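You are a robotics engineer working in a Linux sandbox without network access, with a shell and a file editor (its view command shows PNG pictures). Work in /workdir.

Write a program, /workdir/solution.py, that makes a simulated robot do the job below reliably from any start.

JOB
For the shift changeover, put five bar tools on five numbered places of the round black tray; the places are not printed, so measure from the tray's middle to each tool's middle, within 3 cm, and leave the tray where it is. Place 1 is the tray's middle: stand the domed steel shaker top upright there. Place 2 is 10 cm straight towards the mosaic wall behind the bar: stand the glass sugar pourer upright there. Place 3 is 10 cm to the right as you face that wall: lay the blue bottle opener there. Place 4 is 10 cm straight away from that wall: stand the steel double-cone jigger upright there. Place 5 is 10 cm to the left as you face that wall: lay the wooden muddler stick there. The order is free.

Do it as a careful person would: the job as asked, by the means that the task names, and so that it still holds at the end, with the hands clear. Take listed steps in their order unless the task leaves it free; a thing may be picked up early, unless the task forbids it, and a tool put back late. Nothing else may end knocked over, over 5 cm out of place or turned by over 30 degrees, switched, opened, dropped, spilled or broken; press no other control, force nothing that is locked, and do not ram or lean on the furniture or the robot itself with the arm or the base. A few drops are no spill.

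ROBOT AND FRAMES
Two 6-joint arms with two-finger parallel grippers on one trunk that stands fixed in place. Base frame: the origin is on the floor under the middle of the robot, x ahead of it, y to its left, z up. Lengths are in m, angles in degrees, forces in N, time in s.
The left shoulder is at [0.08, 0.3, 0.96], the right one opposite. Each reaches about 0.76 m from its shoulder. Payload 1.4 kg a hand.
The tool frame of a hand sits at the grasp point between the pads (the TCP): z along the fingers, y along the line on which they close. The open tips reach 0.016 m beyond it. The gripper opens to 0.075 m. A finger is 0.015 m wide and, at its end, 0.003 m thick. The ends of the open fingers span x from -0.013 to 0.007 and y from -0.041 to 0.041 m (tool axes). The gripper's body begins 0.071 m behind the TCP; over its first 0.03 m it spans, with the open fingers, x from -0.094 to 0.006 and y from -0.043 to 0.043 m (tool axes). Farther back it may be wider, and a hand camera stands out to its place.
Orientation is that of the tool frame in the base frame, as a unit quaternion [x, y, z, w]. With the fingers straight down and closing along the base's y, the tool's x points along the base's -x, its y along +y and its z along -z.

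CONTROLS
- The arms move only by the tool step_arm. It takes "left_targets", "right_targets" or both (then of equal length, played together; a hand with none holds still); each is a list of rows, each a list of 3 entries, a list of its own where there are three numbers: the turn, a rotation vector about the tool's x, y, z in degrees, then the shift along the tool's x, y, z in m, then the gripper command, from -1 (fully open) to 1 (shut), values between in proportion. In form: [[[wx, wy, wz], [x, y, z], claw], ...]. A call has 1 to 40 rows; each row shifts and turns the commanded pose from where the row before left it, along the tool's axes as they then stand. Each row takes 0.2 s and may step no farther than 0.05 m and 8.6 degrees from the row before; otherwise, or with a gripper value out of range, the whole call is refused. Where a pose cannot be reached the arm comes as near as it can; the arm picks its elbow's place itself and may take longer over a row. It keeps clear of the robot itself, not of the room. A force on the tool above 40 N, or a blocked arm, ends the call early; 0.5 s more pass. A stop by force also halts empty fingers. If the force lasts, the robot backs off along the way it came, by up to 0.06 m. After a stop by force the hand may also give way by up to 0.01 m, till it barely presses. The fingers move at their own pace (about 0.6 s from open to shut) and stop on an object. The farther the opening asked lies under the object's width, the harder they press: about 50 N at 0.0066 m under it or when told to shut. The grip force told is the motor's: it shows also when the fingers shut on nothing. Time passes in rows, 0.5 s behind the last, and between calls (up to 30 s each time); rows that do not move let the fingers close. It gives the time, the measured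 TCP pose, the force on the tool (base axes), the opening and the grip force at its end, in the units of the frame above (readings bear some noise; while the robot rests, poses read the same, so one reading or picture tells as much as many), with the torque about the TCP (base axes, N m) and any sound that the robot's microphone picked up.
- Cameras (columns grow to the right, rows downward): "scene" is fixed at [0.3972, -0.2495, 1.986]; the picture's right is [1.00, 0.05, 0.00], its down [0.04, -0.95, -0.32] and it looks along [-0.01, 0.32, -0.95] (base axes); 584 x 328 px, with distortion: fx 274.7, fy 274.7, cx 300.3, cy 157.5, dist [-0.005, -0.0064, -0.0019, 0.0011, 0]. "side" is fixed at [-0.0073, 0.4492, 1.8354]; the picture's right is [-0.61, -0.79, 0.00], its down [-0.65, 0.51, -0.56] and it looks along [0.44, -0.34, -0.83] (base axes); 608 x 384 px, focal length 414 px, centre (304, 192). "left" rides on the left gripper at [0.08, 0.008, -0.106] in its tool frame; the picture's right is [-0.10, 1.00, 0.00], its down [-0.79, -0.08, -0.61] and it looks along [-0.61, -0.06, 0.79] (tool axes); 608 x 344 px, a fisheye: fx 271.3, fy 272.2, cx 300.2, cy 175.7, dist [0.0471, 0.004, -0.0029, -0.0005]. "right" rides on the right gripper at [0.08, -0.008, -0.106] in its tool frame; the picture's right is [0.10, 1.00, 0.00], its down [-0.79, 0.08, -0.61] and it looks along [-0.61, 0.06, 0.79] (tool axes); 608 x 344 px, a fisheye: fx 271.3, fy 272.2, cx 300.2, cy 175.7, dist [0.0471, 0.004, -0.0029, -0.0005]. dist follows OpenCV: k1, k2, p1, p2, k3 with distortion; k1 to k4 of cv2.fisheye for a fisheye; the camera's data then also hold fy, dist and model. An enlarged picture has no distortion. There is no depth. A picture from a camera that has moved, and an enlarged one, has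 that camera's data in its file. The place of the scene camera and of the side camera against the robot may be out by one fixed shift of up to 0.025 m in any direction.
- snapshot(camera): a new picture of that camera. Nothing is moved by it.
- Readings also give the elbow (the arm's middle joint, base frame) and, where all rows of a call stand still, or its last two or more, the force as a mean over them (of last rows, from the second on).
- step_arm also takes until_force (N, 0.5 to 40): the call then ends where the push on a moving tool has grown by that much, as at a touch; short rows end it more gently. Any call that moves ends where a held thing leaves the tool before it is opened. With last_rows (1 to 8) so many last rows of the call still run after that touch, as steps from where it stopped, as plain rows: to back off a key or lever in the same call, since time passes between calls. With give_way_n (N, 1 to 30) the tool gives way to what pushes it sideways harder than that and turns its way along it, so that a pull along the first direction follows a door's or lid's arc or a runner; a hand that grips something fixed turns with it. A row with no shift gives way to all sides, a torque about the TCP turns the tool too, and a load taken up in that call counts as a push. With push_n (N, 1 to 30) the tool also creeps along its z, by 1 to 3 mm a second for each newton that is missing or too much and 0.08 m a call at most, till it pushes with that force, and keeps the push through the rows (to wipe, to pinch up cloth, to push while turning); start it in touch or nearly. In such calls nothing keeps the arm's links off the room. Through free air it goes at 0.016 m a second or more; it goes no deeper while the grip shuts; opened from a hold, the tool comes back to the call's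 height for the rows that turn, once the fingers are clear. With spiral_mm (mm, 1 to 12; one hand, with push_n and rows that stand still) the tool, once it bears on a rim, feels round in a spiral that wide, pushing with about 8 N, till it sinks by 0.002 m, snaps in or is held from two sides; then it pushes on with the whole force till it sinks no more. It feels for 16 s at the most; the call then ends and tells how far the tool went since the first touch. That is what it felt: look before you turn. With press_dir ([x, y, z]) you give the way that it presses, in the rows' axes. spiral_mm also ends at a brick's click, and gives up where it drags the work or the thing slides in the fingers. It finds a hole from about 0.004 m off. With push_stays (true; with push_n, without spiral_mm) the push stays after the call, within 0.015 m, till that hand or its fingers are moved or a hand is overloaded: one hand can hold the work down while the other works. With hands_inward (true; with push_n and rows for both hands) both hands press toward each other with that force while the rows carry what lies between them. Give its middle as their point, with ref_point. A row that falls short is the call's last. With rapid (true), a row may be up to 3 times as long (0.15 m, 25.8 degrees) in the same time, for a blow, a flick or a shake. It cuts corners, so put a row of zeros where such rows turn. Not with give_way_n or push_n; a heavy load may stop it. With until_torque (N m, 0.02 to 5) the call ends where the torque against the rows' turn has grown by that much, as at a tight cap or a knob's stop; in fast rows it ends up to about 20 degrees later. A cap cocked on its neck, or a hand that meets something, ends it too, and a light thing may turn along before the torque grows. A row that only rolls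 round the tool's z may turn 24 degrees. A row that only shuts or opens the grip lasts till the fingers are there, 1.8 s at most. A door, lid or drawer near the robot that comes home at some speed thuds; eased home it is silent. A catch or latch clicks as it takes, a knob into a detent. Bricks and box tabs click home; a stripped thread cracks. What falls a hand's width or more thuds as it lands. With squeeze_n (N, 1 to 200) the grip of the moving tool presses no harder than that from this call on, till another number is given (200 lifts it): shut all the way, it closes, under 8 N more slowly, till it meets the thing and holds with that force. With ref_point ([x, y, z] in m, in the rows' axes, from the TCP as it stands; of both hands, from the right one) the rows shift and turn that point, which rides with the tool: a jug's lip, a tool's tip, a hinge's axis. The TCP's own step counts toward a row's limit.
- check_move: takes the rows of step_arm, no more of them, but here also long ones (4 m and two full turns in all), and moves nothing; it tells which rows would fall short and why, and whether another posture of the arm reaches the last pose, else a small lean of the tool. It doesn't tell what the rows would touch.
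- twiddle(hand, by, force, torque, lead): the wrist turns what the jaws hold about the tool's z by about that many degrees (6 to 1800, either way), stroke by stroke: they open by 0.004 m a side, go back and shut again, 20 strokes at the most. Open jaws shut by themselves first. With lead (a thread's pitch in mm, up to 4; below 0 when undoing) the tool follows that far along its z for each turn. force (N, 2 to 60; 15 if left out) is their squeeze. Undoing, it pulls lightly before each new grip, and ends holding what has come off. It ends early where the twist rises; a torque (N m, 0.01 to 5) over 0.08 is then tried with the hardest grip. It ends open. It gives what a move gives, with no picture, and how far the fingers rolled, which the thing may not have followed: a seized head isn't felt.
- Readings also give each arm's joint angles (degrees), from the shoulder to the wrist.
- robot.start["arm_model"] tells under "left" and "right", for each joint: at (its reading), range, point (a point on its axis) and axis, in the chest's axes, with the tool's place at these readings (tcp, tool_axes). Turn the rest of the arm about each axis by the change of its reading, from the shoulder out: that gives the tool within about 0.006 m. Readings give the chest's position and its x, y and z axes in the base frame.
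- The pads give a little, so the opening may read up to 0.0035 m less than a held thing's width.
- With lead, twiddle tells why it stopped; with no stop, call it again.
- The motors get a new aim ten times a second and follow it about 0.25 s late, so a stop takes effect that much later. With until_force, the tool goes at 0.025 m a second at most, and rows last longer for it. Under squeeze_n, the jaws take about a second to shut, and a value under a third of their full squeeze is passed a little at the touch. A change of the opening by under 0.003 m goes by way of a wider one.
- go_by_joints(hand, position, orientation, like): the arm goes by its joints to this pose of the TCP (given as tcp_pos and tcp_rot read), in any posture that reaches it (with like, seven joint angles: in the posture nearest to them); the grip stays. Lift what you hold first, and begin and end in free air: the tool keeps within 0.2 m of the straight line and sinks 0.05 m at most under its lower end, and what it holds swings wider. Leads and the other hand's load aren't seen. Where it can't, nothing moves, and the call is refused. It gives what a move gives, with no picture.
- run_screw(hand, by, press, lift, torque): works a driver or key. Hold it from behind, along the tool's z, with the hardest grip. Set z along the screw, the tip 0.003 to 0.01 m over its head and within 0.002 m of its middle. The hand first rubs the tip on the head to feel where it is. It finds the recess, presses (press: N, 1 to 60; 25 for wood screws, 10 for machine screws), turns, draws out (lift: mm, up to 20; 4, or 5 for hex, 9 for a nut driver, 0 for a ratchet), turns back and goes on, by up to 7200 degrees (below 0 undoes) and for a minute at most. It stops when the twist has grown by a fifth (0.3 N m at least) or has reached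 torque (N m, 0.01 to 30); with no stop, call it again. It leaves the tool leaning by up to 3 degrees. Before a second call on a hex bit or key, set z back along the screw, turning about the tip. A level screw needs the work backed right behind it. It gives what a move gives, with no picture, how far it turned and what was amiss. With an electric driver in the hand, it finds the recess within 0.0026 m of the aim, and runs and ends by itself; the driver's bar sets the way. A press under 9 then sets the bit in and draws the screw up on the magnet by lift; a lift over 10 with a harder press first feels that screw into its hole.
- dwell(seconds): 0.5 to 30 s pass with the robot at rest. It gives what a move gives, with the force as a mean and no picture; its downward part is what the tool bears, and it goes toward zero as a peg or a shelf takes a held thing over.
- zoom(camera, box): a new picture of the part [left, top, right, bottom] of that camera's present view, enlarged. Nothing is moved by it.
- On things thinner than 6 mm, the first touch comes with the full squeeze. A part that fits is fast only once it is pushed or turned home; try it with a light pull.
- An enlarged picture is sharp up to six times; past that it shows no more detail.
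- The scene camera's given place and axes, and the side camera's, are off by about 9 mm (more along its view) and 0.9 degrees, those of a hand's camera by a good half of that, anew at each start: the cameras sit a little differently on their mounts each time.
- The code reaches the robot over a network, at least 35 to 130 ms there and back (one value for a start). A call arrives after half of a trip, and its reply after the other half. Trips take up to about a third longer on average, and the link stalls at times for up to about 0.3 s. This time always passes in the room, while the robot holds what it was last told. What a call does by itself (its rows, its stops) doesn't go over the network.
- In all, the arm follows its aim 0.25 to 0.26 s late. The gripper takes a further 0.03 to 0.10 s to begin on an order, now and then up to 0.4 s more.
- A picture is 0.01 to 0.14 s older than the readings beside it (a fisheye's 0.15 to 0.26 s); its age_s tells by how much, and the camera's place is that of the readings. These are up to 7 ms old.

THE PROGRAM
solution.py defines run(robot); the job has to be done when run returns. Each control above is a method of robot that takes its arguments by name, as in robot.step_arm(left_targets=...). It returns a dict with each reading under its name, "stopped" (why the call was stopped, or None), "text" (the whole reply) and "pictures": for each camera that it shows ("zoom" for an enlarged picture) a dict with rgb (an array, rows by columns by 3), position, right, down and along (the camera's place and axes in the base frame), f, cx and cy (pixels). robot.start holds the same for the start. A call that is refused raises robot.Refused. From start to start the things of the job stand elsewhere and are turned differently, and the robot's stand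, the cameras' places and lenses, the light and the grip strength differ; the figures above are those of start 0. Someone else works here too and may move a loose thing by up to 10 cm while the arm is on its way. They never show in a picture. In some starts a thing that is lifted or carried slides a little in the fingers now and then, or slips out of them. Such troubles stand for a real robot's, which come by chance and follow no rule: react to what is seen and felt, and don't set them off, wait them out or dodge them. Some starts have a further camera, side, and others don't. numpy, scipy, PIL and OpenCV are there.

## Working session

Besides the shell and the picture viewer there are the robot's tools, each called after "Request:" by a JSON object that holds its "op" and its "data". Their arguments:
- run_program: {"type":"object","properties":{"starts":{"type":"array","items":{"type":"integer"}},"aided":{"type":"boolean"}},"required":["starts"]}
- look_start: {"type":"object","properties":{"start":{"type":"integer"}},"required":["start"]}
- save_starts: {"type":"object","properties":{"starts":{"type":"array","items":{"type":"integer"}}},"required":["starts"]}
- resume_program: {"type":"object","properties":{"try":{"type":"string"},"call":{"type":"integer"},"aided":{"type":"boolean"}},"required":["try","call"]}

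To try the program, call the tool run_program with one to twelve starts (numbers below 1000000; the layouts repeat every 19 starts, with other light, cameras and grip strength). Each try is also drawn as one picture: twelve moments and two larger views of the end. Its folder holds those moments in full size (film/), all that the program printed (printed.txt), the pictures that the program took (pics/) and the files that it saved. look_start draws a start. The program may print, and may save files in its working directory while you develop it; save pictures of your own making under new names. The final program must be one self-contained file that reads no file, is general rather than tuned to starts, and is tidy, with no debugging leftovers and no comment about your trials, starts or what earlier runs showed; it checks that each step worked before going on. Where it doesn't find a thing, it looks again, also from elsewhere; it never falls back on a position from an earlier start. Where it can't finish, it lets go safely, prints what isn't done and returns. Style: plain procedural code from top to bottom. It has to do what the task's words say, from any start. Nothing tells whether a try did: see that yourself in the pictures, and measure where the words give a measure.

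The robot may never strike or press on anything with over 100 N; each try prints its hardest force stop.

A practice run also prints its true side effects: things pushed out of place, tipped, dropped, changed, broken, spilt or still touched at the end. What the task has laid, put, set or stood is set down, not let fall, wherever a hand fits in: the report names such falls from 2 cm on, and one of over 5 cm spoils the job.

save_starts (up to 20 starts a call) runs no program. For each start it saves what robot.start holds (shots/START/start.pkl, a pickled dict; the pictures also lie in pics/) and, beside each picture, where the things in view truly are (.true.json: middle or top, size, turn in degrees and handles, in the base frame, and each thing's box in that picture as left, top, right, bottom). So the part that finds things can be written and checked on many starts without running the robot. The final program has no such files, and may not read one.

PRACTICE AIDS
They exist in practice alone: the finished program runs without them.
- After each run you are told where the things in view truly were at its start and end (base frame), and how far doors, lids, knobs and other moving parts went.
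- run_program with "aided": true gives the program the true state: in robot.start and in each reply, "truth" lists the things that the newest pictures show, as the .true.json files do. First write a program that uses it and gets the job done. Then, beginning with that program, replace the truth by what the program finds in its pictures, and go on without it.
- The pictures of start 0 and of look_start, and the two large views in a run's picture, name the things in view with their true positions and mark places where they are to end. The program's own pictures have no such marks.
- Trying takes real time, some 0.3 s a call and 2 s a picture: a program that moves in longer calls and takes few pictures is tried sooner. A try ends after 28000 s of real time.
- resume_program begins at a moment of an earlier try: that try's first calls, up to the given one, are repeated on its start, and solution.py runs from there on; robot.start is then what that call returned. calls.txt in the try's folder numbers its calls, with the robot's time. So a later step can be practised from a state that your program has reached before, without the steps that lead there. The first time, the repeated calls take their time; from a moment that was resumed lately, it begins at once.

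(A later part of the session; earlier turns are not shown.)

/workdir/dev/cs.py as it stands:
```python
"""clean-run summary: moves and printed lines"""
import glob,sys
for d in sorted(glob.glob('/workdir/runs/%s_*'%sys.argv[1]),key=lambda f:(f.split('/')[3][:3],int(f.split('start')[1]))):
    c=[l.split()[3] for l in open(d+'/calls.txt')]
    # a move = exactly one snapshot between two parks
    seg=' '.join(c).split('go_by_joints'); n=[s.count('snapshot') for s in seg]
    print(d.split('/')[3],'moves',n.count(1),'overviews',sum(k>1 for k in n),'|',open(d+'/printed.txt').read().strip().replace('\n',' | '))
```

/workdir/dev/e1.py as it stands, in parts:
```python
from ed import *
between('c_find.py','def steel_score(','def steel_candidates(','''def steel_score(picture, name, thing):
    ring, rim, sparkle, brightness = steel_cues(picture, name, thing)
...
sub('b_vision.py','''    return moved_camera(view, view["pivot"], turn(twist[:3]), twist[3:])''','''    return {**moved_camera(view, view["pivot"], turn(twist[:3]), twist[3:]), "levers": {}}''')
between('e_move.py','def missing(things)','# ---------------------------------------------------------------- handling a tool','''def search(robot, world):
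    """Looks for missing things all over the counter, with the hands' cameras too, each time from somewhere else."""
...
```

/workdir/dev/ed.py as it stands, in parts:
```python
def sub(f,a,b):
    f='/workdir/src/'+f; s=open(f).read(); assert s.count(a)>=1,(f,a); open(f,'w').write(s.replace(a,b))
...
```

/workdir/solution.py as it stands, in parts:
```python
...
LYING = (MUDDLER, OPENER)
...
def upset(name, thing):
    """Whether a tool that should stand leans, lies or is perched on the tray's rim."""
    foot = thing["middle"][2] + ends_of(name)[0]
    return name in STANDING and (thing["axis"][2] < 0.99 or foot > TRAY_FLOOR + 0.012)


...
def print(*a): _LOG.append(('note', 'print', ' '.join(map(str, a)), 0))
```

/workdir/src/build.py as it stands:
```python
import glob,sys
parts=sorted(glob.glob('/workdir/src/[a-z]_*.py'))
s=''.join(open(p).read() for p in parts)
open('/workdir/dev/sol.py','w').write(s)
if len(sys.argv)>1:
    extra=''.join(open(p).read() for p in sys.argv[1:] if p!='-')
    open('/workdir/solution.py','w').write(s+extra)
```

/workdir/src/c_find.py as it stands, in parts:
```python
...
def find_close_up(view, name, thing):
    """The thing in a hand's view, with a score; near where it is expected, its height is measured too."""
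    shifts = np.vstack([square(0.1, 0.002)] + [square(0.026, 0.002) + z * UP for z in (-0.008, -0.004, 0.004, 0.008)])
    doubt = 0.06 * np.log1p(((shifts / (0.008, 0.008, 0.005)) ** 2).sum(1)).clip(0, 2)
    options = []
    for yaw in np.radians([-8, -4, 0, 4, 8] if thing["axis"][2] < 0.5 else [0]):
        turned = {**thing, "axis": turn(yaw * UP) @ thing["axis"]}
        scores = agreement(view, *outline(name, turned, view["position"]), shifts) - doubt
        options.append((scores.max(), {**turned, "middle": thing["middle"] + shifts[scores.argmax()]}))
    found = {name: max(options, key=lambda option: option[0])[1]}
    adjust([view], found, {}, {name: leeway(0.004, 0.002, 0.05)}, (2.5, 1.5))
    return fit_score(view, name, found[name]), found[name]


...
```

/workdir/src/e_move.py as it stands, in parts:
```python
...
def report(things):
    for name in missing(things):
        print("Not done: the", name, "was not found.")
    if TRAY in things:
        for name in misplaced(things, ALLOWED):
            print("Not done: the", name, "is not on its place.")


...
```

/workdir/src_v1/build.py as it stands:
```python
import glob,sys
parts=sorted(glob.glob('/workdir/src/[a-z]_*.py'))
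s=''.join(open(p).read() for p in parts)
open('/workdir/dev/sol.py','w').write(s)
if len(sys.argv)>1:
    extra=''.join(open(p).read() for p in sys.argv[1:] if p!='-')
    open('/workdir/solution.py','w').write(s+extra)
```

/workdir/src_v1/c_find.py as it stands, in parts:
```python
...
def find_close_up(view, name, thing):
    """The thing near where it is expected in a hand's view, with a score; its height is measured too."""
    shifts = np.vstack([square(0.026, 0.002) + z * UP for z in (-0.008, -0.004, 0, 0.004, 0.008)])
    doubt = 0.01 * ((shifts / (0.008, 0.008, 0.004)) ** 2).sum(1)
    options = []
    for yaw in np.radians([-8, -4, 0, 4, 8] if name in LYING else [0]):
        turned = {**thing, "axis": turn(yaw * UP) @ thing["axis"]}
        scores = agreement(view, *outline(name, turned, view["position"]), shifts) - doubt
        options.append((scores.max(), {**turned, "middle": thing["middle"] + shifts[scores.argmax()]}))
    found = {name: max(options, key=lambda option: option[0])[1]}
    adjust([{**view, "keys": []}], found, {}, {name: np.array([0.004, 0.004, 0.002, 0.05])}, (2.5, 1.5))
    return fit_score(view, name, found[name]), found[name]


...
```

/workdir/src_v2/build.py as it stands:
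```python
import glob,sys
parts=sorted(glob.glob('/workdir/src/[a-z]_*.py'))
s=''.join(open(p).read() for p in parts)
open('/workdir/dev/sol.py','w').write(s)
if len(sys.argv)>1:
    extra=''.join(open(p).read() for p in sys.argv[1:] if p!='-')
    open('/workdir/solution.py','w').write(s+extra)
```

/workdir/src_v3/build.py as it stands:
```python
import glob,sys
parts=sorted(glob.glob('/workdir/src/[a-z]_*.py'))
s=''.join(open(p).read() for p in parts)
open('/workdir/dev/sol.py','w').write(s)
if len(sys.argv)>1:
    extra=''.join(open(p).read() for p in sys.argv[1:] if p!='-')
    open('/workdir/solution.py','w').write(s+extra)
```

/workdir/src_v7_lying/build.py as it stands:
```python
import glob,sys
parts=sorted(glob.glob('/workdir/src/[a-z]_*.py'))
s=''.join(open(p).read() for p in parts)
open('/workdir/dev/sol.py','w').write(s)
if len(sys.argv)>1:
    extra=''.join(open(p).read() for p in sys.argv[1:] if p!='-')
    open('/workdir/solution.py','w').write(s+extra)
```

```bash
cd /workdir/dev; cat lg.py; python lg.py 030_start155 50 66; cat ../runs/030_start155/printed.txt | head
```

```text
import pickle,sys,glob,numpy as np,cv2
from sol import *
np.set_printoptions(linewidth=220,precision=1,suppress=True)
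def mm(v): return '['+' '.join('%d'%round(x*1000) for x in v)+']'
def f1(v): return '['+' '.join('%.0f'%x for x in v)+']'
def path_of(a): return sorted(glob.glob(f'/workdir/runs/{a}*/log.pkl' if '_' not in a else f'/workdir/runs/{a}/log.pkl'))[-1]
def load(a): return pickle.load(open(path_of(a),'rb'))
def unslim(r):
    r=dict(r); r['pictures']={c:{**p,'rgb':cv2.imdecode(np.frombuffer(p['rgb'],np.uint8),1)} for c,p in r['pictures'].items()}; return r
def show(L,lo=0,hi=9999,moves=True):
    n=0; last=None
    for e in L:
        if e[0]=='call':
            n+=1
            if 't' in e[3]: last=e[3]
        if not lo<=n<=hi: continue
        if e[0]=='refused': print('REFUSED',e[1],e[3])
        if e[0]=='call':
            r=e[3]; odd=[k for k in r if 'reach' in k or 'sound' in k or 'heard' in k]
            if r.get('stopped') or odd: print(n,e[1],'STOP',r.get('stopped'),[(k,r[k]) for k in odd])
            if e[1]=='step_arm' and moves:
                h='left' if 'left_targets' in e[2] else 'right'; rows=e[2][h+'_targets']
                if len(rows)==1: print(n,h,'claw %.2f'%rows[0][2],'w',r[h+'_gripper_width'],'grip',r[h+'_finger_force'],'F',f1(r[h+'_contact_force']))
        if e[0]=='note':
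            k,v=e[1],e[2]
            if k=='follow' and moves: print(n,' t%.0f'%last['t'],v[0][0],'aim',mm(v[1][0]),'err',mm(v[2][0]-v[1][0]),'rot %.1f'%np.degrees(Rotation.from_matrix(v[2][1].T@v[1][1]).magnitude()),'trim',np.degrees(v[3]),'dq',np.degrees(v[6]-v[5]),'F',f1(last[v[0]+'_contact_force']),'w %.1f'%(last[v[0]+'_gripper_width']*1000),'' if v[4] else 'FAILED')
            if k=='next_move' and v[0]: m=v[0]; print(n,'MOVE',m['name'],m['hand'],'tilt %.0f'%np.degrees(np.arccos(-m['pick'][1][2,2])),'cost %.1f'%m['cost'],mm(m['pick'][0]),mm(m['place'][0]),'%.0fs'%e[3])
            if k=='find_close_up': print(n,'LOOK',v[0],'%.2f'%v[2][0],'shift',mm(v[2][1]['middle']-v[1]['middle']),'yaw %.0f'%np.degrees(yaw_of(v[2][1]['axis'])))
            if k=='search_from_hands': print(n,'HANDSEARCH',' '.join('%s %s'%(a[:4],mm(t['middle'][:2])) for a,t in v.items()),'%.0fs'%e[3])
            if k=='survey': print(n,'SURVEY',' '.join('%s %s'%(a[:4],mm(t['middle'][:2])) for a,t in v.items()),'%.0fs'%e[3])
            if k=='find' and (v[1][0]<0.7 or not moves and 0): print(n,'  find',v[0],'%.2f'%v[1][0],mm(v[1][1]['middle']))
            if k=='calibrate': print(n,'CAL %.2f'%v[0],*[np.degrees(v[2][a]) for a in SIDES],' '.join('%s %s'%(a[:4],mm(t['middle'][:2])) for a,t in v[1].items()))
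            if k in('find_way','look_closely','take_hold','carry') and not v: print(n,k,'FAILED')
if __name__=='__main__':
    a=sys.argv[2:]
    show(load(sys.argv[1]),int(a[0]) if a else 0,int(a[1]) if a else 9999,bool(a))
55 SURVEY tray [515 80] mudd [517 172] bott [485 -370] suga [648 -161] shak [409 -197] jigg [468 424] 1s
55 MOVE sugar pourer right tilt 69 cost 1.3 [648 -161 1019] [615 80 1024] 1s
56  t116 r aim [597 -180 1064] err [-4 -2 0] rot 0.7 trim [0. 0. 0. 0. 0. 0.] dq [-0.1 -0.8  0.9  0.1 -0.3  0.6] F [-5 -1 -2] w 75.1 
57 LOOK sugar pourer 0.48 shift [0 6 0] yaw 13
58  t118 r aim [607 -169 1055] err [0 1 -1] rot 0.7 trim [ 0.1  0.8 -0.9 -0.1  0.3 -0.6] dq [-0.1 -0.6  0.6  0.6  0.1  0.3] F [-4 -2 -1] w 75.1 
59  t120 r aim [629 -161 1036] err [1 -1 1] rot 0.3 trim [ 0.1  0.6 -0.6 -0.6 -0.1 -0.3] dq [-0.3 -0.6  0.3  0.8  0.3 -0.1] F [-5 -1 -1] w 75.1 
60  t122 r aim [648 -155 1020] err [-1 0 2] rot 0.6 trim [ 0.3  0.6 -0.3 -0.8 -0.3  0.1] dq [-0.2 -1.   0.8  0.5  0.3 -0.5] F [-5 -1 -0] w 75.1 
61 right claw 1.00 w 0.0535 grip 56.8 F [-4 -1 0]
62  t126 r aim [648 -155 1020] err [0 -1 3] rot 0.6 trim [0. 0. 0. 0. 0. 0.] dq [-0.   1.2  0.7  2.6 -0.3 -0.2] F [2 -0 -2] w 53.5 
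63 step_arm STOP stopped in row 15 (right hand): the held thing left the tool; the commanded pose is now the measured one []
63  t129 r aim [615 80 1044] err [-10 -55 84] rot 9.4 trim [0. 0. 0. 0. 0. 0.] dq [0. 0. 0. 0. 0. 0.] F [3 2 1] w 0.0 FAILED
63 carry FAILED
64  t130 r aim [605 24 1127] err [0 -1 0] rot 0.1 trim [0. 0. 0. 0. 0. 0.] dq [-0.1  0.  -0.   0.1  0.1 -0. ] F [3 1 0] w 0.0 
65 right claw -1.00 w 0.0748 grip 0.1 F [6 3 2]
66  t134 r aim [557 -10 1165] err [1 0 2] rot 0.5 trim [0. 0. 0. 0. 0. 0.] dq [ 0.   0.1 -0.  -0.5 -0.2  0.1] F [8 5 4] w 74.8 
```

View /workdir/runs/030_start155/film.png

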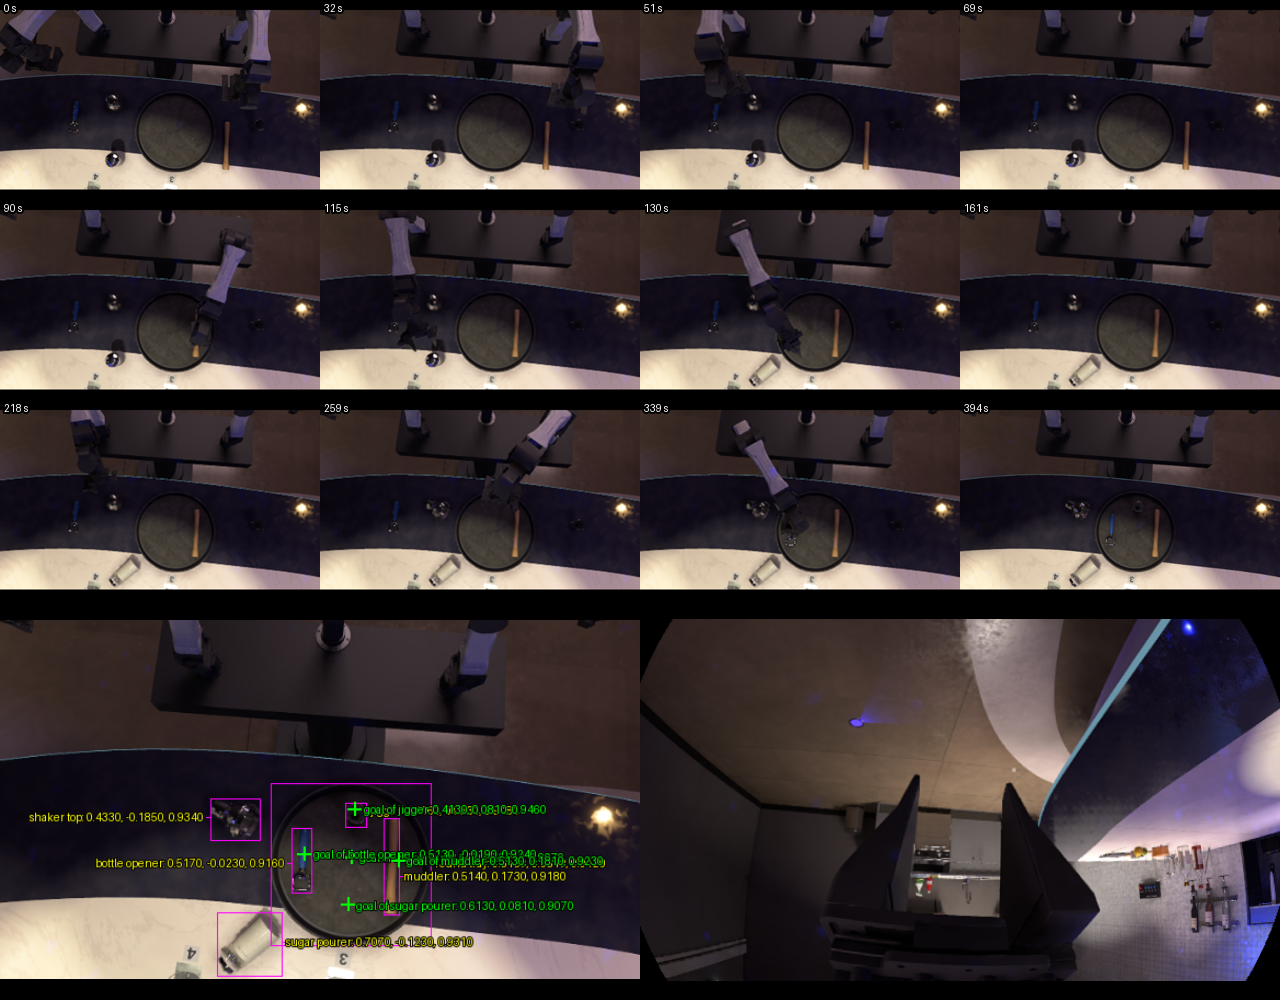

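```bash
cd /workdir/dev; python - <<'E'
from ed import *
sub('c_find.py','if thing["axis"][2] < 0.5 else [0]','if name in LYING else [0]')
sub('e_move.py','''            print("Not done: the", name, "is not on its place.")''','''            print("Not done: the", name, "is not upright." if upset(name, things[name]) else "is not on its place.")''')
E
cd ../src; python build.py -; cd ..; python - <<'E'
import ast,re
s=open('solution.py').read(); t=ast.parse(s)
names=[n.name for n in t.body if isinstance(n,ast.FunctionDef)]
for n in t.body:
    if isinstance(n,ast.Assign):
        for x in ast.walk(n.targets[0]):
            if isinstance(x,ast.Name): names.append(x.id)
print([n for n in names if len(re.findall(r'\b'+n+r'\b',s))<2])
for f in t.body:
    if isinstance(f,ast.FunctionDef):
        st={x.id for x in ast.walk(f) if isinstance(x,ast.Name) and isinstance(x.ctx,ast.Store)}|{a.arg for a in f.args.args}
        ld={x.id for x in ast.walk(f) if isinstance(x,ast.Name) and isinstance(x.ctx,ast.Load)}
        if st-ld-{'_'}: print(f.name,st-ld)
print(max(map(len,s.split('\n'))),s.count('\n'))
E
cp solution.py dev/clean_v3.py; cp -r src src_v8
```

```text
['run']
120 1337
```

Request:
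{"op": "run_program", "data": {"starts": [159,160,161,162,163,164,165,166,167,168,169,170]}}

```text
start 159: the program ran to its end; ended at 348 s after 200 calls; force stops 0; side effects: none; picture: runs/031_start159/film.png
truly, at the start (base frame, m): shaker top middle [0.425, -0.195, 0.946], turned 168.0 degrees; round tray middle [0.61, 0.071, 0.912], turned -90.0 degrees; sugar pourer middle [0.641, -0.188, 0.967], turned 122.0 degrees; bottle opener middle [0.476, -0.412, 0.912], turned 0.0 degrees; jigger middle [0.482, 0.442, 0.944], turned 74.0 degrees; muddler middle [0.526, 0.384, 0.914], turned 0.0 degrees
truly, at the end (base frame, m): shaker top middle [0.613, 0.066, 0.95], turned -161.0 degrees; round tray middle [0.61, 0.071, 0.912], turned -90.0 degrees; sugar pourer middle [0.713, 0.072, 0.971], turned 122.0 degrees; bottle opener middle [0.611, -0.029, 0.915], turned -1.0 degrees; jigger middle [0.515, 0.07, 0.948], turned 24.0 degrees; muddler middle [0.612, 0.163, 0.918], turned 0.0 degrees
The bottle opener slipped out of the fingers; looking for it again.

start 160: the program ran to its end; ended at 342 s after 191 calls; force stops 0; side effects: none; picture: runs/031_start160/film.png
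truly, at the start (base frame, m): shaker top middle [0.491, -0.178, 0.946], turned 10.0 degrees; round tray middle [0.579, 0.058, 0.912], turned -90.0 degrees; sugar pourer middle [0.635, -0.195, 0.967], turned -155.0 degrees; bottle opener middle [0.571, -0.296, 0.912], turned 0.0 degrees; jigger middle [0.596, 0.375, 0.944], turned 64.0 degrees; muddler middle [0.525, 0.291, 0.914], turned 0.0 degrees
truly, at the end (base frame, m): shaker top middle [0.585, 0.056, 0.95], turned 20.0 degrees; round tray middle [0.579, 0.058, 0.912], turned -90.0 degrees; sugar pourer middle [0.686, 0.058, 0.971], turned -118.0 degrees; bottle opener middle [0.589, -0.044, 0.916], turned 1.0 degrees; jigger middle [0.48, 0.062, 0.948], turned 25.0 degrees; muddler middle [0.582, 0.149, 0.918], turned 1.0 degrees
The sugar pourer slipped out of the fingers; looking for it again.

start 161: the program ran to its end; ended at 268 s after 153 calls; force stops 0; side effects: none; picture: runs/031_start161/film.png
truly, at the start (base frame, m): shaker top middle [0.468, -0.203, 0.946], turned 175.0 degrees; round tray middle [0.498, 0.138, 0.912], turned -90.0 degrees; sugar pourer middle [0.58, -0.159, 0.967], turned 144.0 degrees; bottle opener middle [0.666, -0.265, 0.912], turned 0.0 degrees; jigger middle [0.678, 0.498, 0.944], turned 149.0 degrees; muddler middle [0.646, 0.386, 0.914], turned 0.0 degrees
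truly, at the end (base frame, m): shaker top middle [0.507, 0.142, 0.95], turned -154.0 degrees; round tray middle [0.498, 0.138, 0.912], turned -90.0 degrees; sugar pourer middle [0.604, 0.136, 0.971], turned 174.0 degrees; bottle opener middle [0.5, 0.04, 0.916], turned 0.0 degrees; jigger middle [0.406, 0.142, 0.948], turned 101.0 degrees; muddler middle [0.499, 0.232, 0.918], turned 1.0 degrees

start 162: the program ran to its end; ended at 269 s after 154 calls; force stops 0; side effects: none; picture: runs/031_start162/film.png
truly, at the start (base frame, m): shaker top middle [0.487, -0.367, 0.946], turned 179.0 degrees; round tray middle [0.566, -0.102, 0.912], turned -90.0 degrees; sugar pourer middle [0.662, -0.473, 0.967], turned -59.0 degrees; bottle opener middle [0.495, -0.472, 0.912], turned 0.0 degrees; jigger middle [0.647, 0.296, 0.944], turned 102.0 degrees; muddler middle [0.602, 0.15, 0.914], turned 0.0 degrees
truly, at the end (base frame, m): shaker top middle [0.569, -0.1, 0.95], turned -151.0 degrees; round tray middle [0.566, -0.102, 0.912], turned -90.0 degrees; sugar pourer middle [0.669, -0.102, 0.971], turned -29.0 degrees; bottle opener middle [0.57, -0.2, 0.916], turned 2.0 degrees; jigger middle [0.471, -0.102, 0.948], turned 62.0 degrees; muddler middle [0.567, -0.01, 0.918], turned 0.0 degrees

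start 163: the program ran to its end; ended at 407 s after 234 calls; force stops 0; side effects: sugar pourer tipped; sugar pourer was dropped, not set down; picture: runs/031_start163/film.png
truly, at the start (base frame, m): shaker top middle [0.62, -0.224, 0.946], turned -67.0 degrees; round tray middle [0.623, 0.049, 0.912], turned -90.0 degrees; sugar pourer middle [0.803, -0.208, 0.967], turned -176.0 degrees; bottle opener middle [0.742, -0.368, 0.912], turned 0.0 degrees; jigger middle [0.704, 0.514, 0.944], turned 105.0 degrees; muddler middle [0.635, 0.341, 0.914], turned 0.0 degrees
truly, at the end (base frame, m): shaker top middle [0.627, 0.044, 0.95], turned -38.0 degrees; round tray middle [0.623, 0.049, 0.912], turned -90.0 degrees; sugar pourer middle [0.768, -0.189, 0.931], turned -153.0 degrees; bottle opener middle [0.628, -0.052, 0.916], turned 1.0 degrees; jigger middle [0.533, 0.047, 0.948], turned 52.0 degrees; muddler middle [0.627, 0.142, 0.918], turned 0.0 degrees
The shaker top was not met where it was expected; looking for it again.
The sugar pourer slipped out of the fingers; looking for it again.
Not done: the sugar pourer is not upright.

start 164: the program ran to its end; ended at 281 s after 155 calls; force stops 0; side effects: none; picture: runs/031_start164/film.png
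truly, at the start (base frame, m): shaker top middle [0.501, -0.206, 0.946], turned 82.0 degrees; round tray middle [0.559, 0.081, 0.912], turned -90.0 degrees; sugar pourer middle [0.666, -0.278, 0.967], turned 109.0 degrees; bottle opener middle [0.546, -0.358, 0.912], turned 0.0 degrees; jigger middle [0.647, 0.526, 0.944], turned 12.0 degrees; muddler middle [0.494, 0.394, 0.914], turned 0.0 degrees
truly, at the end (base frame, m): shaker top middle [0.566, 0.08, 0.95], turned 113.0 degrees; round tray middle [0.559, 0.081, 0.912], turned -90.0 degrees; sugar pourer middle [0.667, 0.082, 0.971], turned 128.0 degrees; bottle opener middle [0.561, -0.017, 0.916], turned 3.0 degrees; jigger middle [0.462, 0.081, 0.948], turned -40.0 degrees; muddler middle [0.562, 0.173, 0.918], turned 1.0 degrees

start 165: the program ran to its end; ended at 348 s after 200 calls; force stops 0; side effects: none; picture: runs/031_start165/film.png
truly, at the start (base frame, m): shaker top middle [0.52, -0.182, 0.946], turned -13.0 degrees; round tray middle [0.572, 0.115, 0.912], turned -90.0 degrees; sugar pourer middle [0.664, -0.169, 0.967], turned 114.0 degrees; bottle opener middle [0.637, -0.271, 0.912], turned 0.0 degrees; jigger middle [0.667, 0.443, 0.944], turned 152.0 degrees; muddler middle [0.651, 0.372, 0.914], turned 0.0 degrees
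truly, at the end (base frame, m): shaker top middle [0.575, 0.114, 0.95], turned 18.0 degrees; round tray middle [0.572, 0.115, 0.912], turned -90.0 degrees; sugar pourer middle [0.677, 0.115, 0.971], turned 176.0 degrees; bottle opener middle [0.575, 0.016, 0.915], turned -1.0 degrees; jigger middle [0.474, 0.119, 0.948], turned 122.0 degrees; muddler middle [0.57, 0.21, 0.918], turned 0.0 degrees
The bottle opener slipped out of the fingers; looking for it again.

start 166: the program ran to its end; ended at 279 s after 157 calls; force stops 0; side effects: none; picture: runs/031_start166/film.png
truly, at the start (base frame, m): shaker top middle [0.519, -0.158, 0.946], turned 6.0 degrees; round tray middle [0.52, 0.099, 0.912], turned -90.0 degrees; sugar pourer middle [0.674, -0.17, 0.967], turned -56.0 degrees; bottle opener middle [0.612, -0.313, 0.912], turned 0.0 degrees; jigger middle [0.541, 0.52, 0.944], turned 177.0 degrees; muddler middle [0.646, 0.352, 0.914], turned 0.0 degrees
truly, at the end (base frame, m): shaker top middle [0.528, 0.1, 0.95], turned 26.0 degrees; round tray middle [0.52, 0.099, 0.912], turned -90.0 degrees; sugar pourer middle [0.628, 0.095, 0.971], turned -26.0 degrees; bottle opener middle [0.526, -0.001, 0.916], turned 1.0 degrees; jigger middle [0.424, 0.098, 0.948], turned 127.0 degrees; muddler middle [0.523, 0.192, 0.918], turned 1.0 degrees

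start 167: the program ran to its end; ended at 345 s after 203 calls; force stops 0; side effects: none; picture: runs/031_start167/film.png
truly, at the start (base frame, m): shaker top middle [0.416, -0.194, 0.946], turned 82.0 degrees; round tray middle [0.581, 0.088, 0.912], turned -90.0 degrees; sugar pourer middle [0.528, -0.173, 0.967], turned -127.0 degrees; bottle opener middle [0.56, -0.409, 0.912], turned 0.0 degrees; jigger middle [0.489, 0.549, 0.944], turned 97.0 degrees; muddler middle [0.577, 0.31, 0.914], turned 0.0 degrees
truly, at the end (base frame, m): shaker top middle [0.596, 0.08, 0.95], turned 115.0 degrees; round tray middle [0.581, 0.088, 0.912], turned -90.0 degrees; sugar pourer middle [0.682, 0.086, 0.971], turned -98.0 degrees; bottle opener middle [0.583, -0.015, 0.915], turned -2.0 degrees; jigger middle [0.483, 0.087, 0.948], turned 37.0 degrees; muddler middle [0.585, 0.183, 0.918], turned 0.0 degrees
The bottle opener slipped out of the fingers; looking for it again.

start 168: the program ran to its end; ended at 279 s after 155 calls; force stops 0; side effects: none; picture: runs/031_start168/film.png
truly, at the start (base frame, m): shaker top middle [0.559, -0.339, 0.946], turned -15.0 degrees; round tray middle [0.526, -0.063, 0.912], turned -90.0 degrees; sugar pourer middle [0.68, -0.385, 0.967], turned 120.0 degrees; bottle opener middle [0.51, -0.506, 0.912], turned 0.0 degrees; jigger middle [0.571, 0.346, 0.944], turned -105.0 degrees; muddler middle [0.645, 0.178, 0.914], turned 0.0 degrees
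truly, at the end (base frame, m): shaker top middle [0.531, -0.063, 0.95], turned 25.0 degrees; round tray middle [0.526, -0.063, 0.912], turned -90.0 degrees; sugar pourer middle [0.628, -0.065, 0.971], turned 160.0 degrees; bottle opener middle [0.529, -0.163, 0.916], turned 2.0 degrees; jigger middle [0.435, -0.064, 0.948], turned -155.0 degrees; muddler middle [0.528, 0.033, 0.918], turned 0.0 degrees

start 169: the program ran to its end; ended at 266 s after 153 calls; force stops 0; side effects: none; picture: runs/031_start169/film.png
truly, at the start (base frame, m): shaker top middle [0.42, -0.11, 0.946], turned -90.0 degrees; round tray middle [0.483, 0.123, 0.912], turned -90.0 degrees; sugar pourer middle [0.677, -0.182, 0.967], turned -35.0 degrees; bottle opener middle [0.545, -0.186, 0.912], turned 0.0 degrees; jigger middle [0.501, 0.59, 0.944], turned 116.0 degrees; muddler middle [0.478, 0.368, 0.914], turned 0.0 degrees
truly, at the end (base frame, m): shaker top middle [0.488, 0.121, 0.95], turned -60.0 degrees; round tray middle [0.483, 0.123, 0.912], turned -90.0 degrees; sugar pourer middle [0.591, 0.122, 0.971], turned -11.0 degrees; bottle opener middle [0.489, 0.022, 0.916], turned 1.0 degrees; jigger middle [0.391, 0.121, 0.948], turned 56.0 degrees; muddler middle [0.486, 0.215, 0.918], turned 1.0 degrees

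start 170: the program ran to its end; ended at 271 s after 146 calls; force stops 0; side effects: none; picture: runs/031_start170/film.png
truly, at the start (base frame, m): shaker top middle [0.474, -0.104, 0.946], turned 10.0 degrees; round tray middle [0.419, 0.144, 0.912], turned -90.0 degrees; sugar pourer middle [0.694, -0.036, 0.967], turned 76.0 degrees; bottle opener middle [0.563, -0.277, 0.912], turned 0.0 degrees; jigger middle [0.601, 0.516, 0.944], turned 94.0 degrees; muddler middle [0.616, 0.405, 0.914], turned 0.0 degrees
truly, at the end (base frame, m): shaker top middle [0.429, 0.146, 0.95], turned 30.0 degrees; round tray middle [0.419, 0.144, 0.912], turned -90.0 degrees; sugar pourer middle [0.529, 0.143, 0.971], turned 74.0 degrees; bottle opener middle [0.426, 0.042, 0.916], turned 0.0 degrees; jigger middle [0.322, 0.146, 0.948], turned 44.0 degrees; muddler middle [0.42, 0.239, 0.918], turned 0.0 degrees
```

```bash
cd /workdir; cmp solution.py dev/clean_v3.py && echo same; cd dev; python cs.py 031; ls ../runs/031_start163 ../runs/031_start163/film; grep -n "" ../runs/031_start163/calls.txt | sed -n '95,175p' | cut -c1-110
```

```text
same
031_start159 moves 6 overviews 4 | The bottle opener slipped out of the fingers; looking for it again.
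031_start160 moves 6 overviews 4 | The sugar pourer slipped out of the fingers; looking for it again.
031_start161 moves 5 overviews 2 | 
031_start162 moves 5 overviews 2 | 
031_start163 moves 6 overviews 6 | The shaker top was not met where it was expected; looking for it again. | The sugar pourer slipped out of the fingers; looking for it again. | Not done: the sugar pourer is not upright.
031_start164 moves 5 overviews 2 | 
031_start165 moves 6 overviews 4 | The bottle opener slipped out of the fingers; looking for it again.
031_start166 moves 5 overviews 2 | 
031_start167 moves 6 overviews 4 | The bottle opener slipped out of the fingers; looking for it again.
031_start168 moves 5 overviews 2 | 
031_start169 moves 5 overviews 2 | 
031_start170 moves 5 overviews 2 | 
../runs/031_start163:
calls.txt
film
film.png
pics
printed.txt
solution.py

../runs/031_start163/film:
00_0s.png
01_33s.png
02_52s.png
03_69s.png
04_93s.png
05_119s.png
06_158s.png
07_191s.png
08_234s.png
09_301s.png
10_358s.png
11_407s.png
95:95 160.4 s snapshot
96:96 166.6 s step_arm
97:97 167.4 s go_by_joints
98:98 167.5 s zoom
99:99 167.6 s zoom
100:100 167.7 s zoom
101:101 167.8 s zoom
102:102 168.0 s zoom
103:103 168.1 s zoom
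104:104 168.2 s zoom
105:105 168.3 s zoom
106:106 168.4 s zoom
107:107 168.5 s zoom
108:108 180.2 s step_arm
109:109 180.3 s snapshot
110:110 182.8 s step_arm
111:111 184.6 s step_arm
112:112 186.4 s step_arm
113:113 187.9 s step_arm
114:114 190.8 s step_arm
115:115 194.7 s step_arm
116:116 196.1 s step_arm
117:117 197.3 s step_arm
118:118 199.7 s step_arm
119:119 207.5 s step_arm
120:120 208.3 s go_by_joints
121:121 208.4 s zoom
122:122 208.5 s zoom
123:123 208.6 s zoom
124:124 208.8 s zoom
125:125 208.9 s zoom
126:126 209.0 s zoom
127:127 209.1 s zoom
128:128 209.2 s zoom
129:129 209.3 s zoom
130:130 209.4 s zoom
131:131 216.2 s step_arm
132:132 216.3 s snapshot
133:133 218.9 s step_arm
134:134 219.1 s snapshot
135:135 221.3 s step_arm
136:136 221.4 s snapshot
137:137 227.4 s step_arm
138:138 228.2 s go_by_joints
139:139 234.4 s step_arm
140:140 234.5 s snapshot
141:141 237.4 s step_arm
142:142 237.5 s snapshot
143:143 239.8 s step_arm
144:144 239.9 s snapshot
145:145 246.7 s step_arm
146:146 247.5 s go_by_joints
147:147 247.6 s zoom
148:148 247.7 s zoom
149:149 247.8 s zoom
150:150 248.0 s zoom
151:151 248.1 s zoom
152:152 248.2 s zoom
153:153 248.3 s zoom
154:154 248.4 s zoom
155:155 248.5 s zoom
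156:156 248.7 s zoom
157:157 284.5 s step_arm
158:158 284.6 s snapshot
159:159 286.9 s step_arm
160:160 288.7 s step_arm
161:161 290.5 s step_arm
162:162 292.2 s step_arm
163:163 293.7 s step_arm
164:164 298.7 s step_arm
165:165 301.1 s step_arm
166:166 303.1 s step_arm
167:167 305.0 s step_arm
168:168 306.0 s step_arm
169:169 308.4 s step_arm
170:170 316.4 s step_arm
171:171 317.2 s go_by_joints
172:172 317.3 s zoom
173:173 317.4 s zoom
174:174 317.5 s zoom
175:175 317.6 s zoom
```

View /workdir/runs/031_start163/film.png

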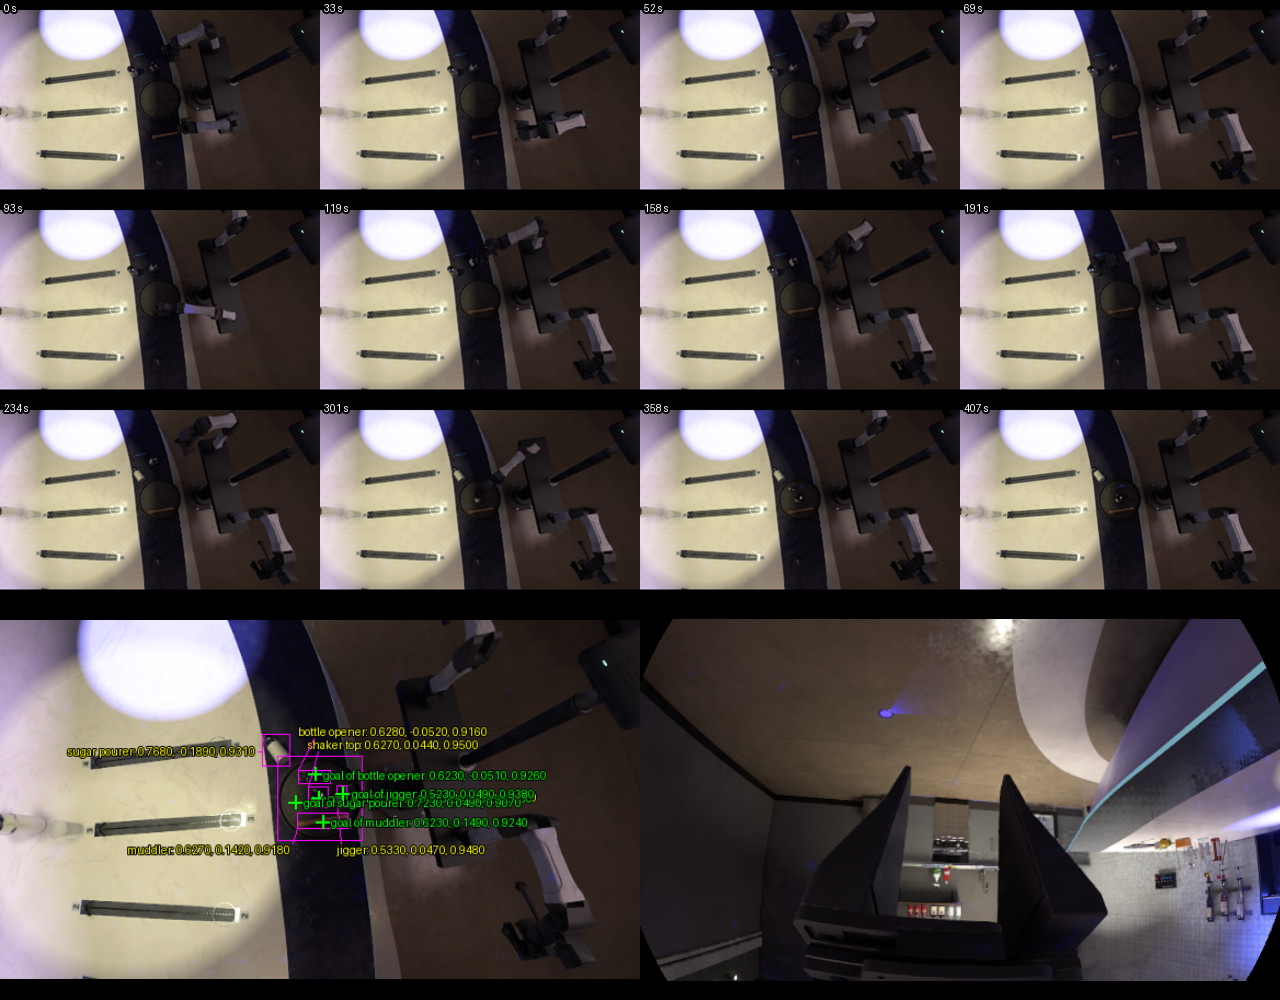

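Request:
{"op": "run_program", "data": {"starts": [171,172,173,174,175,176,177,178,179,180,181,182]}}

```text
start 171: the program ran to its end; ended at 428 s after 234 calls; force stops 0; side effects: none; picture: runs/032_start171/film.png
truly, at the start (base frame, m): shaker top middle [0.401, -0.261, 0.946], turned 151.0 degrees; round tray middle [0.527, 0.028, 0.912], turned -90.0 degrees; sugar pourer middle [0.514, -0.212, 0.967], turned 91.0 degrees; bottle opener middle [0.499, -0.364, 0.912], turned 0.0 degrees; jigger middle [0.499, 0.541, 0.944], turned -11.0 degrees; muddler middle [0.521, 0.391, 0.914], turned 0.0 degrees
truly, at the end (base frame, m): shaker top middle [0.529, 0.025, 0.95], turned -163.0 degrees; round tray middle [0.527, 0.028, 0.912], turned -90.0 degrees; sugar pourer middle [0.629, 0.025, 0.971], turned 110.0 degrees; bottle opener middle [0.535, -0.072, 0.915], turned -1.0 degrees; jigger middle [0.43, 0.03, 0.948], turned -70.0 degrees; muddler middle [0.528, 0.123, 0.918], turned 0.0 degrees
The shaker top slipped out of the fingers; looking for it again.
The bottle opener slipped out of the fingers; looking for it again.

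start 172: the program ran to its end; ended at 345 s after 198 calls; force stops 0; side effects: none; picture: runs/032_start172/film.png
truly, at the start (base frame, m): shaker top middle [0.505, -0.155, 0.946], turned -44.0 degrees; round tray middle [0.485, 0.106, 0.912], turned -90.0 degrees; sugar pourer middle [0.734, -0.088, 0.967], turned -174.0 degrees; bottle opener middle [0.529, -0.372, 0.912], turned 0.0 degrees; jigger middle [0.454, 0.34, 0.944], turned 107.0 degrees; muddler middle [0.604, 0.37, 0.914], turned 0.0 degrees
truly, at the end (base frame, m): shaker top middle [0.49, 0.106, 0.95], turned -34.0 degrees; round tray middle [0.485, 0.106, 0.912], turned -90.0 degrees; sugar pourer middle [0.589, 0.105, 0.971], turned -133.0 degrees; bottle opener middle [0.488, 0.007, 0.916], turned 1.0 degrees; jigger middle [0.387, 0.11, 0.948], turned 69.0 degrees; muddler middle [0.488, 0.2, 0.918], turned 0.0 degrees
The sugar pourer slipped out of the fingers; looking for it again.

start 173: the program ran to its end; ended at 270 s after 146 calls; force stops 0; side effects: none; picture: runs/032_start173/film.png
truly, at the start (base frame, m): shaker top middle [0.507, -0.153, 0.946], turned 44.0 degrees; round tray middle [0.476, 0.127, 0.912], turned -90.0 degrees; sugar pourer middle [0.649, -0.229, 0.967], turned -172.0 degrees; bottle opener middle [0.528, -0.409, 0.912], turned 0.0 degrees; jigger middle [0.622, 0.547, 0.944], turned -95.0 degrees; muddler middle [0.561, 0.379, 0.914], turned 0.0 degrees
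truly, at the end (base frame, m): shaker top middle [0.481, 0.126, 0.95], turned 56.0 degrees; round tray middle [0.476, 0.127, 0.912], turned -90.0 degrees; sugar pourer middle [0.583, 0.126, 0.971], turned -143.0 degrees; bottle opener middle [0.475, 0.027, 0.916], turned 2.0 degrees; jigger middle [0.374, 0.132, 0.948], turned -142.0 degrees; muddler middle [0.477, 0.221, 0.918], turned 0.0 degrees

start 174: the program ran to its end; ended at 265 s after 146 calls; force stops 0; side effects: none; picture: runs/032_start174/film.png
truly, at the start (base frame, m): shaker top middle [0.408, -0.197, 0.946], turned -145.0 degrees; round tray middle [0.513, 0.081, 0.912], turned -90.0 degrees; sugar pourer middle [0.649, -0.158, 0.967], turned 103.0 degrees; bottle opener middle [0.485, -0.369, 0.912], turned 0.0 degrees; jigger middle [0.464, 0.424, 0.944], turned 88.0 degrees; muddler middle [0.558, 0.308, 0.914], turned 0.0 degrees
truly, at the end (base frame, m): shaker top middle [0.522, 0.081, 0.95], turned -125.0 degrees; round tray middle [0.513, 0.081, 0.912], turned -90.0 degrees; sugar pourer middle [0.622, 0.08, 0.971], turned 122.0 degrees; bottle opener middle [0.514, -0.021, 0.916], turned 2.0 degrees; jigger middle [0.418, 0.078, 0.948], turned 39.0 degrees; muddler middle [0.511, 0.173, 0.918], turned 1.0 degrees

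start 175: the program ran to its end; ended at 516 s after 270 calls; force stops 0; side effects: none; picture: runs/032_start175/film.png
truly, at the start (base frame, m): shaker top middle [0.458, -0.048, 0.946], turned -98.0 degrees; round tray middle [0.54, 0.275, 0.912], turned -90.0 degrees; sugar pourer middle [0.669, -0.069, 0.967], turned -29.0 degrees; bottle opener middle [0.463, -0.207, 0.912], turned 0.0 degrees; jigger middle [0.545, 0.681, 0.944], turned 86.0 degrees; muddler middle [0.426, 0.575, 0.914], turned 0.0 degrees
truly, at the end (base frame, m): shaker top middle [0.544, 0.272, 0.95], turned -57.0 degrees; round tray middle [0.54, 0.275, 0.912], turned -90.0 degrees; sugar pourer middle [0.644, 0.272, 0.971], turned 1.0 degrees; bottle opener middle [0.549, 0.181, 0.916], turned -1.0 degrees; jigger middle [0.442, 0.278, 0.948], turned 46.0 degrees; muddler middle [0.539, 0.369, 0.918], turned 0.0 degrees
The bottle opener slipped out of the fingers; looking for it again.

start 176: the program ran to its end; ended at 349 s after 199 calls; force stops 0; side effects: none; picture: runs/032_start176/film.png
truly, at the start (base frame, m): shaker top middle [0.476, -0.11, 0.946], turned -84.0 degrees; round tray middle [0.542, 0.144, 0.912], turned -90.0 degrees; sugar pourer middle [0.622, -0.251, 0.967], turned 143.0 degrees; bottle opener middle [0.513, -0.373, 0.912], turned 0.0 degrees; jigger middle [0.582, 0.558, 0.944], turned 58.0 degrees; muddler middle [0.592, 0.391, 0.914], turned 0.0 degrees
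truly, at the end (base frame, m): shaker top middle [0.542, 0.148, 0.95], turned -83.0 degrees; round tray middle [0.542, 0.144, 0.912], turned -90.0 degrees; sugar pourer middle [0.641, 0.152, 0.971], turned -176.0 degrees; bottle opener middle [0.537, 0.046, 0.916], turned 2.0 degrees; jigger middle [0.461, 0.141, 0.948], turned 14.0 degrees; muddler middle [0.545, 0.241, 0.918], turned 0.0 degrees
The shaker top slipped out of the fingers; looking for it again.

start 177: the program ran to its end; ended at 331 s after 162 calls; force stops 0; side effects: none; picture: runs/032_start177/film.png
truly, at the start (base frame, m): shaker top middle [0.48, -0.21, 0.946], turned 12.0 degrees; round tray middle [0.549, 0.041, 0.912], turned -90.0 degrees; sugar pourer middle [0.695, -0.248, 0.967], turned -65.0 degrees; bottle opener middle [0.499, -0.439, 0.912], turned 0.0 degrees; jigger middle [0.545, 0.431, 0.944], turned 59.0 degrees; muddler middle [0.572, 0.246, 0.914], turned 0.0 degrees
truly, at the end (base frame, m): shaker top middle [0.548, 0.041, 0.95], turned 37.0 degrees; round tray middle [0.549, 0.041, 0.912], turned -90.0 degrees; sugar pourer middle [0.652, 0.043, 0.971], turned -45.0 degrees; bottle opener middle [0.548, -0.058, 0.916], turned 2.0 degrees; jigger middle [0.454, 0.042, 0.948], turned 8.0 degrees; muddler middle [0.552, 0.135, 0.918], turned 0.0 degrees
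The shaker top was not met where it was expected; looking for it again.

start 178: the program ran to its end; ended at 344 s after 171 calls; force stops 0; side effects: none; picture: runs/032_start178/film.png
truly, at the start (base frame, m): shaker top middle [0.425, -0.195, 0.946], turned 168.0 degrees; round tray middle [0.61, 0.071, 0.912], turned -90.0 degrees; sugar pourer middle [0.641, -0.188, 0.967], turned 122.0 degrees; bottle opener middle [0.476, -0.412, 0.912], turned 0.0 degrees; jigger middle [0.482, 0.442, 0.944], turned 74.0 degrees; muddler middle [0.526, 0.384, 0.914], turned 0.0 degrees
truly, at the end (base frame, m): shaker top middle [0.612, 0.069, 0.95], turned -166.0 degrees; round tray middle [0.61, 0.071, 0.912], turned -90.0 degrees; sugar pourer middle [0.712, 0.07, 0.971], turned 122.0 degrees; bottle opener middle [0.613, -0.029, 0.916], turned 1.0 degrees; jigger middle [0.513, 0.073, 0.948], turned 24.0 degrees; muddler middle [0.61, 0.164, 0.918], turned 0.0 degrees
The shaker top was not met where it was expected; looking for it again.

start 179: the program ran to its end; ended at 265 s after 147 calls; force stops 0; side effects: none; picture: runs/032_start179/film.png
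truly, at the start (base frame, m): shaker top middle [0.491, -0.178, 0.946], turned 10.0 degrees; round tray middle [0.579, 0.058, 0.912], turned -90.0 degrees; sugar pourer middle [0.635, -0.195, 0.967], turned -155.0 degrees; bottle opener middle [0.571, -0.296, 0.912], turned 0.0 degrees; jigger middle [0.596, 0.375, 0.944], turned 64.0 degrees; muddler middle [0.525, 0.291, 0.914], turned 0.0 degrees
truly, at the end (base frame, m): shaker top middle [0.585, 0.055, 0.95], turned 30.0 degrees; round tray middle [0.579, 0.058, 0.912], turned -90.0 degrees; sugar pourer middle [0.681, 0.05, 0.971], turned -116.0 degrees; bottle opener middle [0.578, -0.043, 0.916], turned 2.0 degrees; jigger middle [0.479, 0.061, 0.948], turned 25.0 degrees; muddler middle [0.582, 0.15, 0.918], turned 0.0 degrees

start 180: the program ran to its end; ended at 275 s after 153 calls; force stops 0; side effects: none; picture: runs/032_start180/film.png
truly, at the start (base frame, m): shaker top middle [0.468, -0.203, 0.946], turned 175.0 degrees; round tray middle [0.498, 0.138, 0.912], turned -90.0 degrees; sugar pourer middle [0.58, -0.159, 0.967], turned 144.0 degrees; bottle opener middle [0.666, -0.265, 0.912], turned 0.0 degrees; jigger middle [0.678, 0.498, 0.944], turned 149.0 degrees; muddler middle [0.646, 0.386, 0.914], turned 0.0 degrees
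truly, at the end (base frame, m): shaker top middle [0.505, 0.141, 0.95], turned -156.0 degrees; round tray middle [0.498, 0.138, 0.912], turned -90.0 degrees; sugar pourer middle [0.604, 0.136, 0.971], turned 174.0 degrees; bottle opener middle [0.504, 0.04, 0.916], turned -1.0 degrees; jigger middle [0.41, 0.138, 0.948], turned 100.0 degrees; muddler middle [0.498, 0.233, 0.918], turned 1.0 degrees

start 181: the program ran to its end; ended at 349 s after 199 calls; force stops 0; side effects: none; picture: runs/032_start181/film.png
truly, at the start (base frame, m): shaker top middle [0.487, -0.367, 0.946], turned 179.0 degrees; round tray middle [0.566, -0.102, 0.912], turned -90.0 degrees; sugar pourer middle [0.662, -0.473, 0.967], turned -59.0 degrees; bottle opener middle [0.495, -0.472, 0.912], turned 0.0 degrees; jigger middle [0.647, 0.296, 0.944], turned 102.0 degrees; muddler middle [0.602, 0.15, 0.914], turned 0.0 degrees
truly, at the end (base frame, m): shaker top middle [0.569, -0.101, 0.95], turned -150.0 degrees; round tray middle [0.566, -0.102, 0.912], turned -90.0 degrees; sugar pourer middle [0.677, -0.1, 0.971], turned 9.0 degrees; bottle opener middle [0.564, -0.199, 0.916], turned 2.0 degrees; jigger middle [0.469, -0.102, 0.948], turned 62.0 degrees; muddler middle [0.568, -0.008, 0.918], turned -8.0 degrees
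The sugar pourer slipped out of the fingers; looking for it again.

start 182: the program ran to its end; ended at 276 s after 148 calls; force stops 0; side effects: none; picture: runs/032_start182/film.png
truly, at the start (base frame, m): shaker top middle [0.62, -0.224, 0.946], turned -67.0 degrees; round tray middle [0.623, 0.049, 0.912], turned -90.0 degrees; sugar pourer middle [0.803, -0.208, 0.967], turned -176.0 degrees; bottle opener middle [0.742, -0.368, 0.912], turned 0.0 degrees; jigger middle [0.704, 0.514, 0.944], turned 105.0 degrees; muddler middle [0.635, 0.341, 0.914], turned 0.0 degrees
truly, at the end (base frame, m): shaker top middle [0.63, 0.047, 0.95], turned -47.0 degrees; round tray middle [0.623, 0.049, 0.912], turned -90.0 degrees; sugar pourer middle [0.729, 0.046, 0.971], turned -147.0 degrees; bottle opener middle [0.62, -0.054, 0.916], turned 1.0 degrees; jigger middle [0.529, 0.048, 0.948], turned 55.0 degrees; muddler middle [0.625, 0.142, 0.918], turned 1.0 degrees
```

```bash
cd /workdir/src; python build.py ../dev/wrap.py; cat ../dev/st.py | head -40
```

```text
"""batch summary"""
from lg import *
import os
NM={'round tray':TRAY}
for f in sorted(glob.glob('/workdir/runs/%s_*/log.pkl'%sys.argv[1]),key=lambda f:(f.split('/')[3][:3],int(f.split('start')[1].split('/')[0]))):
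    L=pickle.load(open(f,'rb')); n=0; ov=0; ev=[]; T={}; moves=0; cur=''; low=1; T0=None
    for e in L:
        if e[0]=='refused': ev.append('REFUSED '+e[3][:60])
        if e[0]=='call':
            n+=1; r=e[3]
            for t in r.get('truth') or []: T[NM.get(t['name'],t['name'])]=t
            if r.get('stopped'): ev.append('%d %s: %s'%(n,cur,r['stopped'][:62].replace('stopped in ','')))
            for k in r:
                if 'reach' in k or 'sound' in k or 'hear' in k: ev.append('%d %s %s'%(n,k[:30],str(r[k])[:30]))
        if e[0]=='note':
            k,v=e[1],e[2]
            if k=='next_move' and v[0]: moves+=1; cur=v[0]['name'][:4]
            if k=='find_close_up':
                d=v[2][1]['middle']-v[1]['middle']
                if v[2][0]<.42 or np.linalg.norm(d)>.014: ev.append('%d look %s %.2f %s'%(n,cur,v[2][0],mm(d)))
            if k=='overviews': ov+=1; ov>2 and ov%2 and ev.append('%d HANDSEARCH'%n)
            if k in('calibrate','find_way','grip','carry') and not (v[0] if k=='calibrate' else v): ev.append('%d %s %s FAILED'%(n,cur,k))
    if T:
        err={a:np.hypot(*(np.array(T[a]['centre'])-T[TRAY]['centre']-PLACES[a])[:2]) for a in PLACES}
        s='worst %2d %s'%(1000*max(err.values()),max(err,key=err.get)[:4])+''.join(' TILT '+a for a in PLACES if T[a]['tilt']>3)
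    else: s=''
    print(f.split('/')[3],'moves',moves,s,' | '.join(ev))
```

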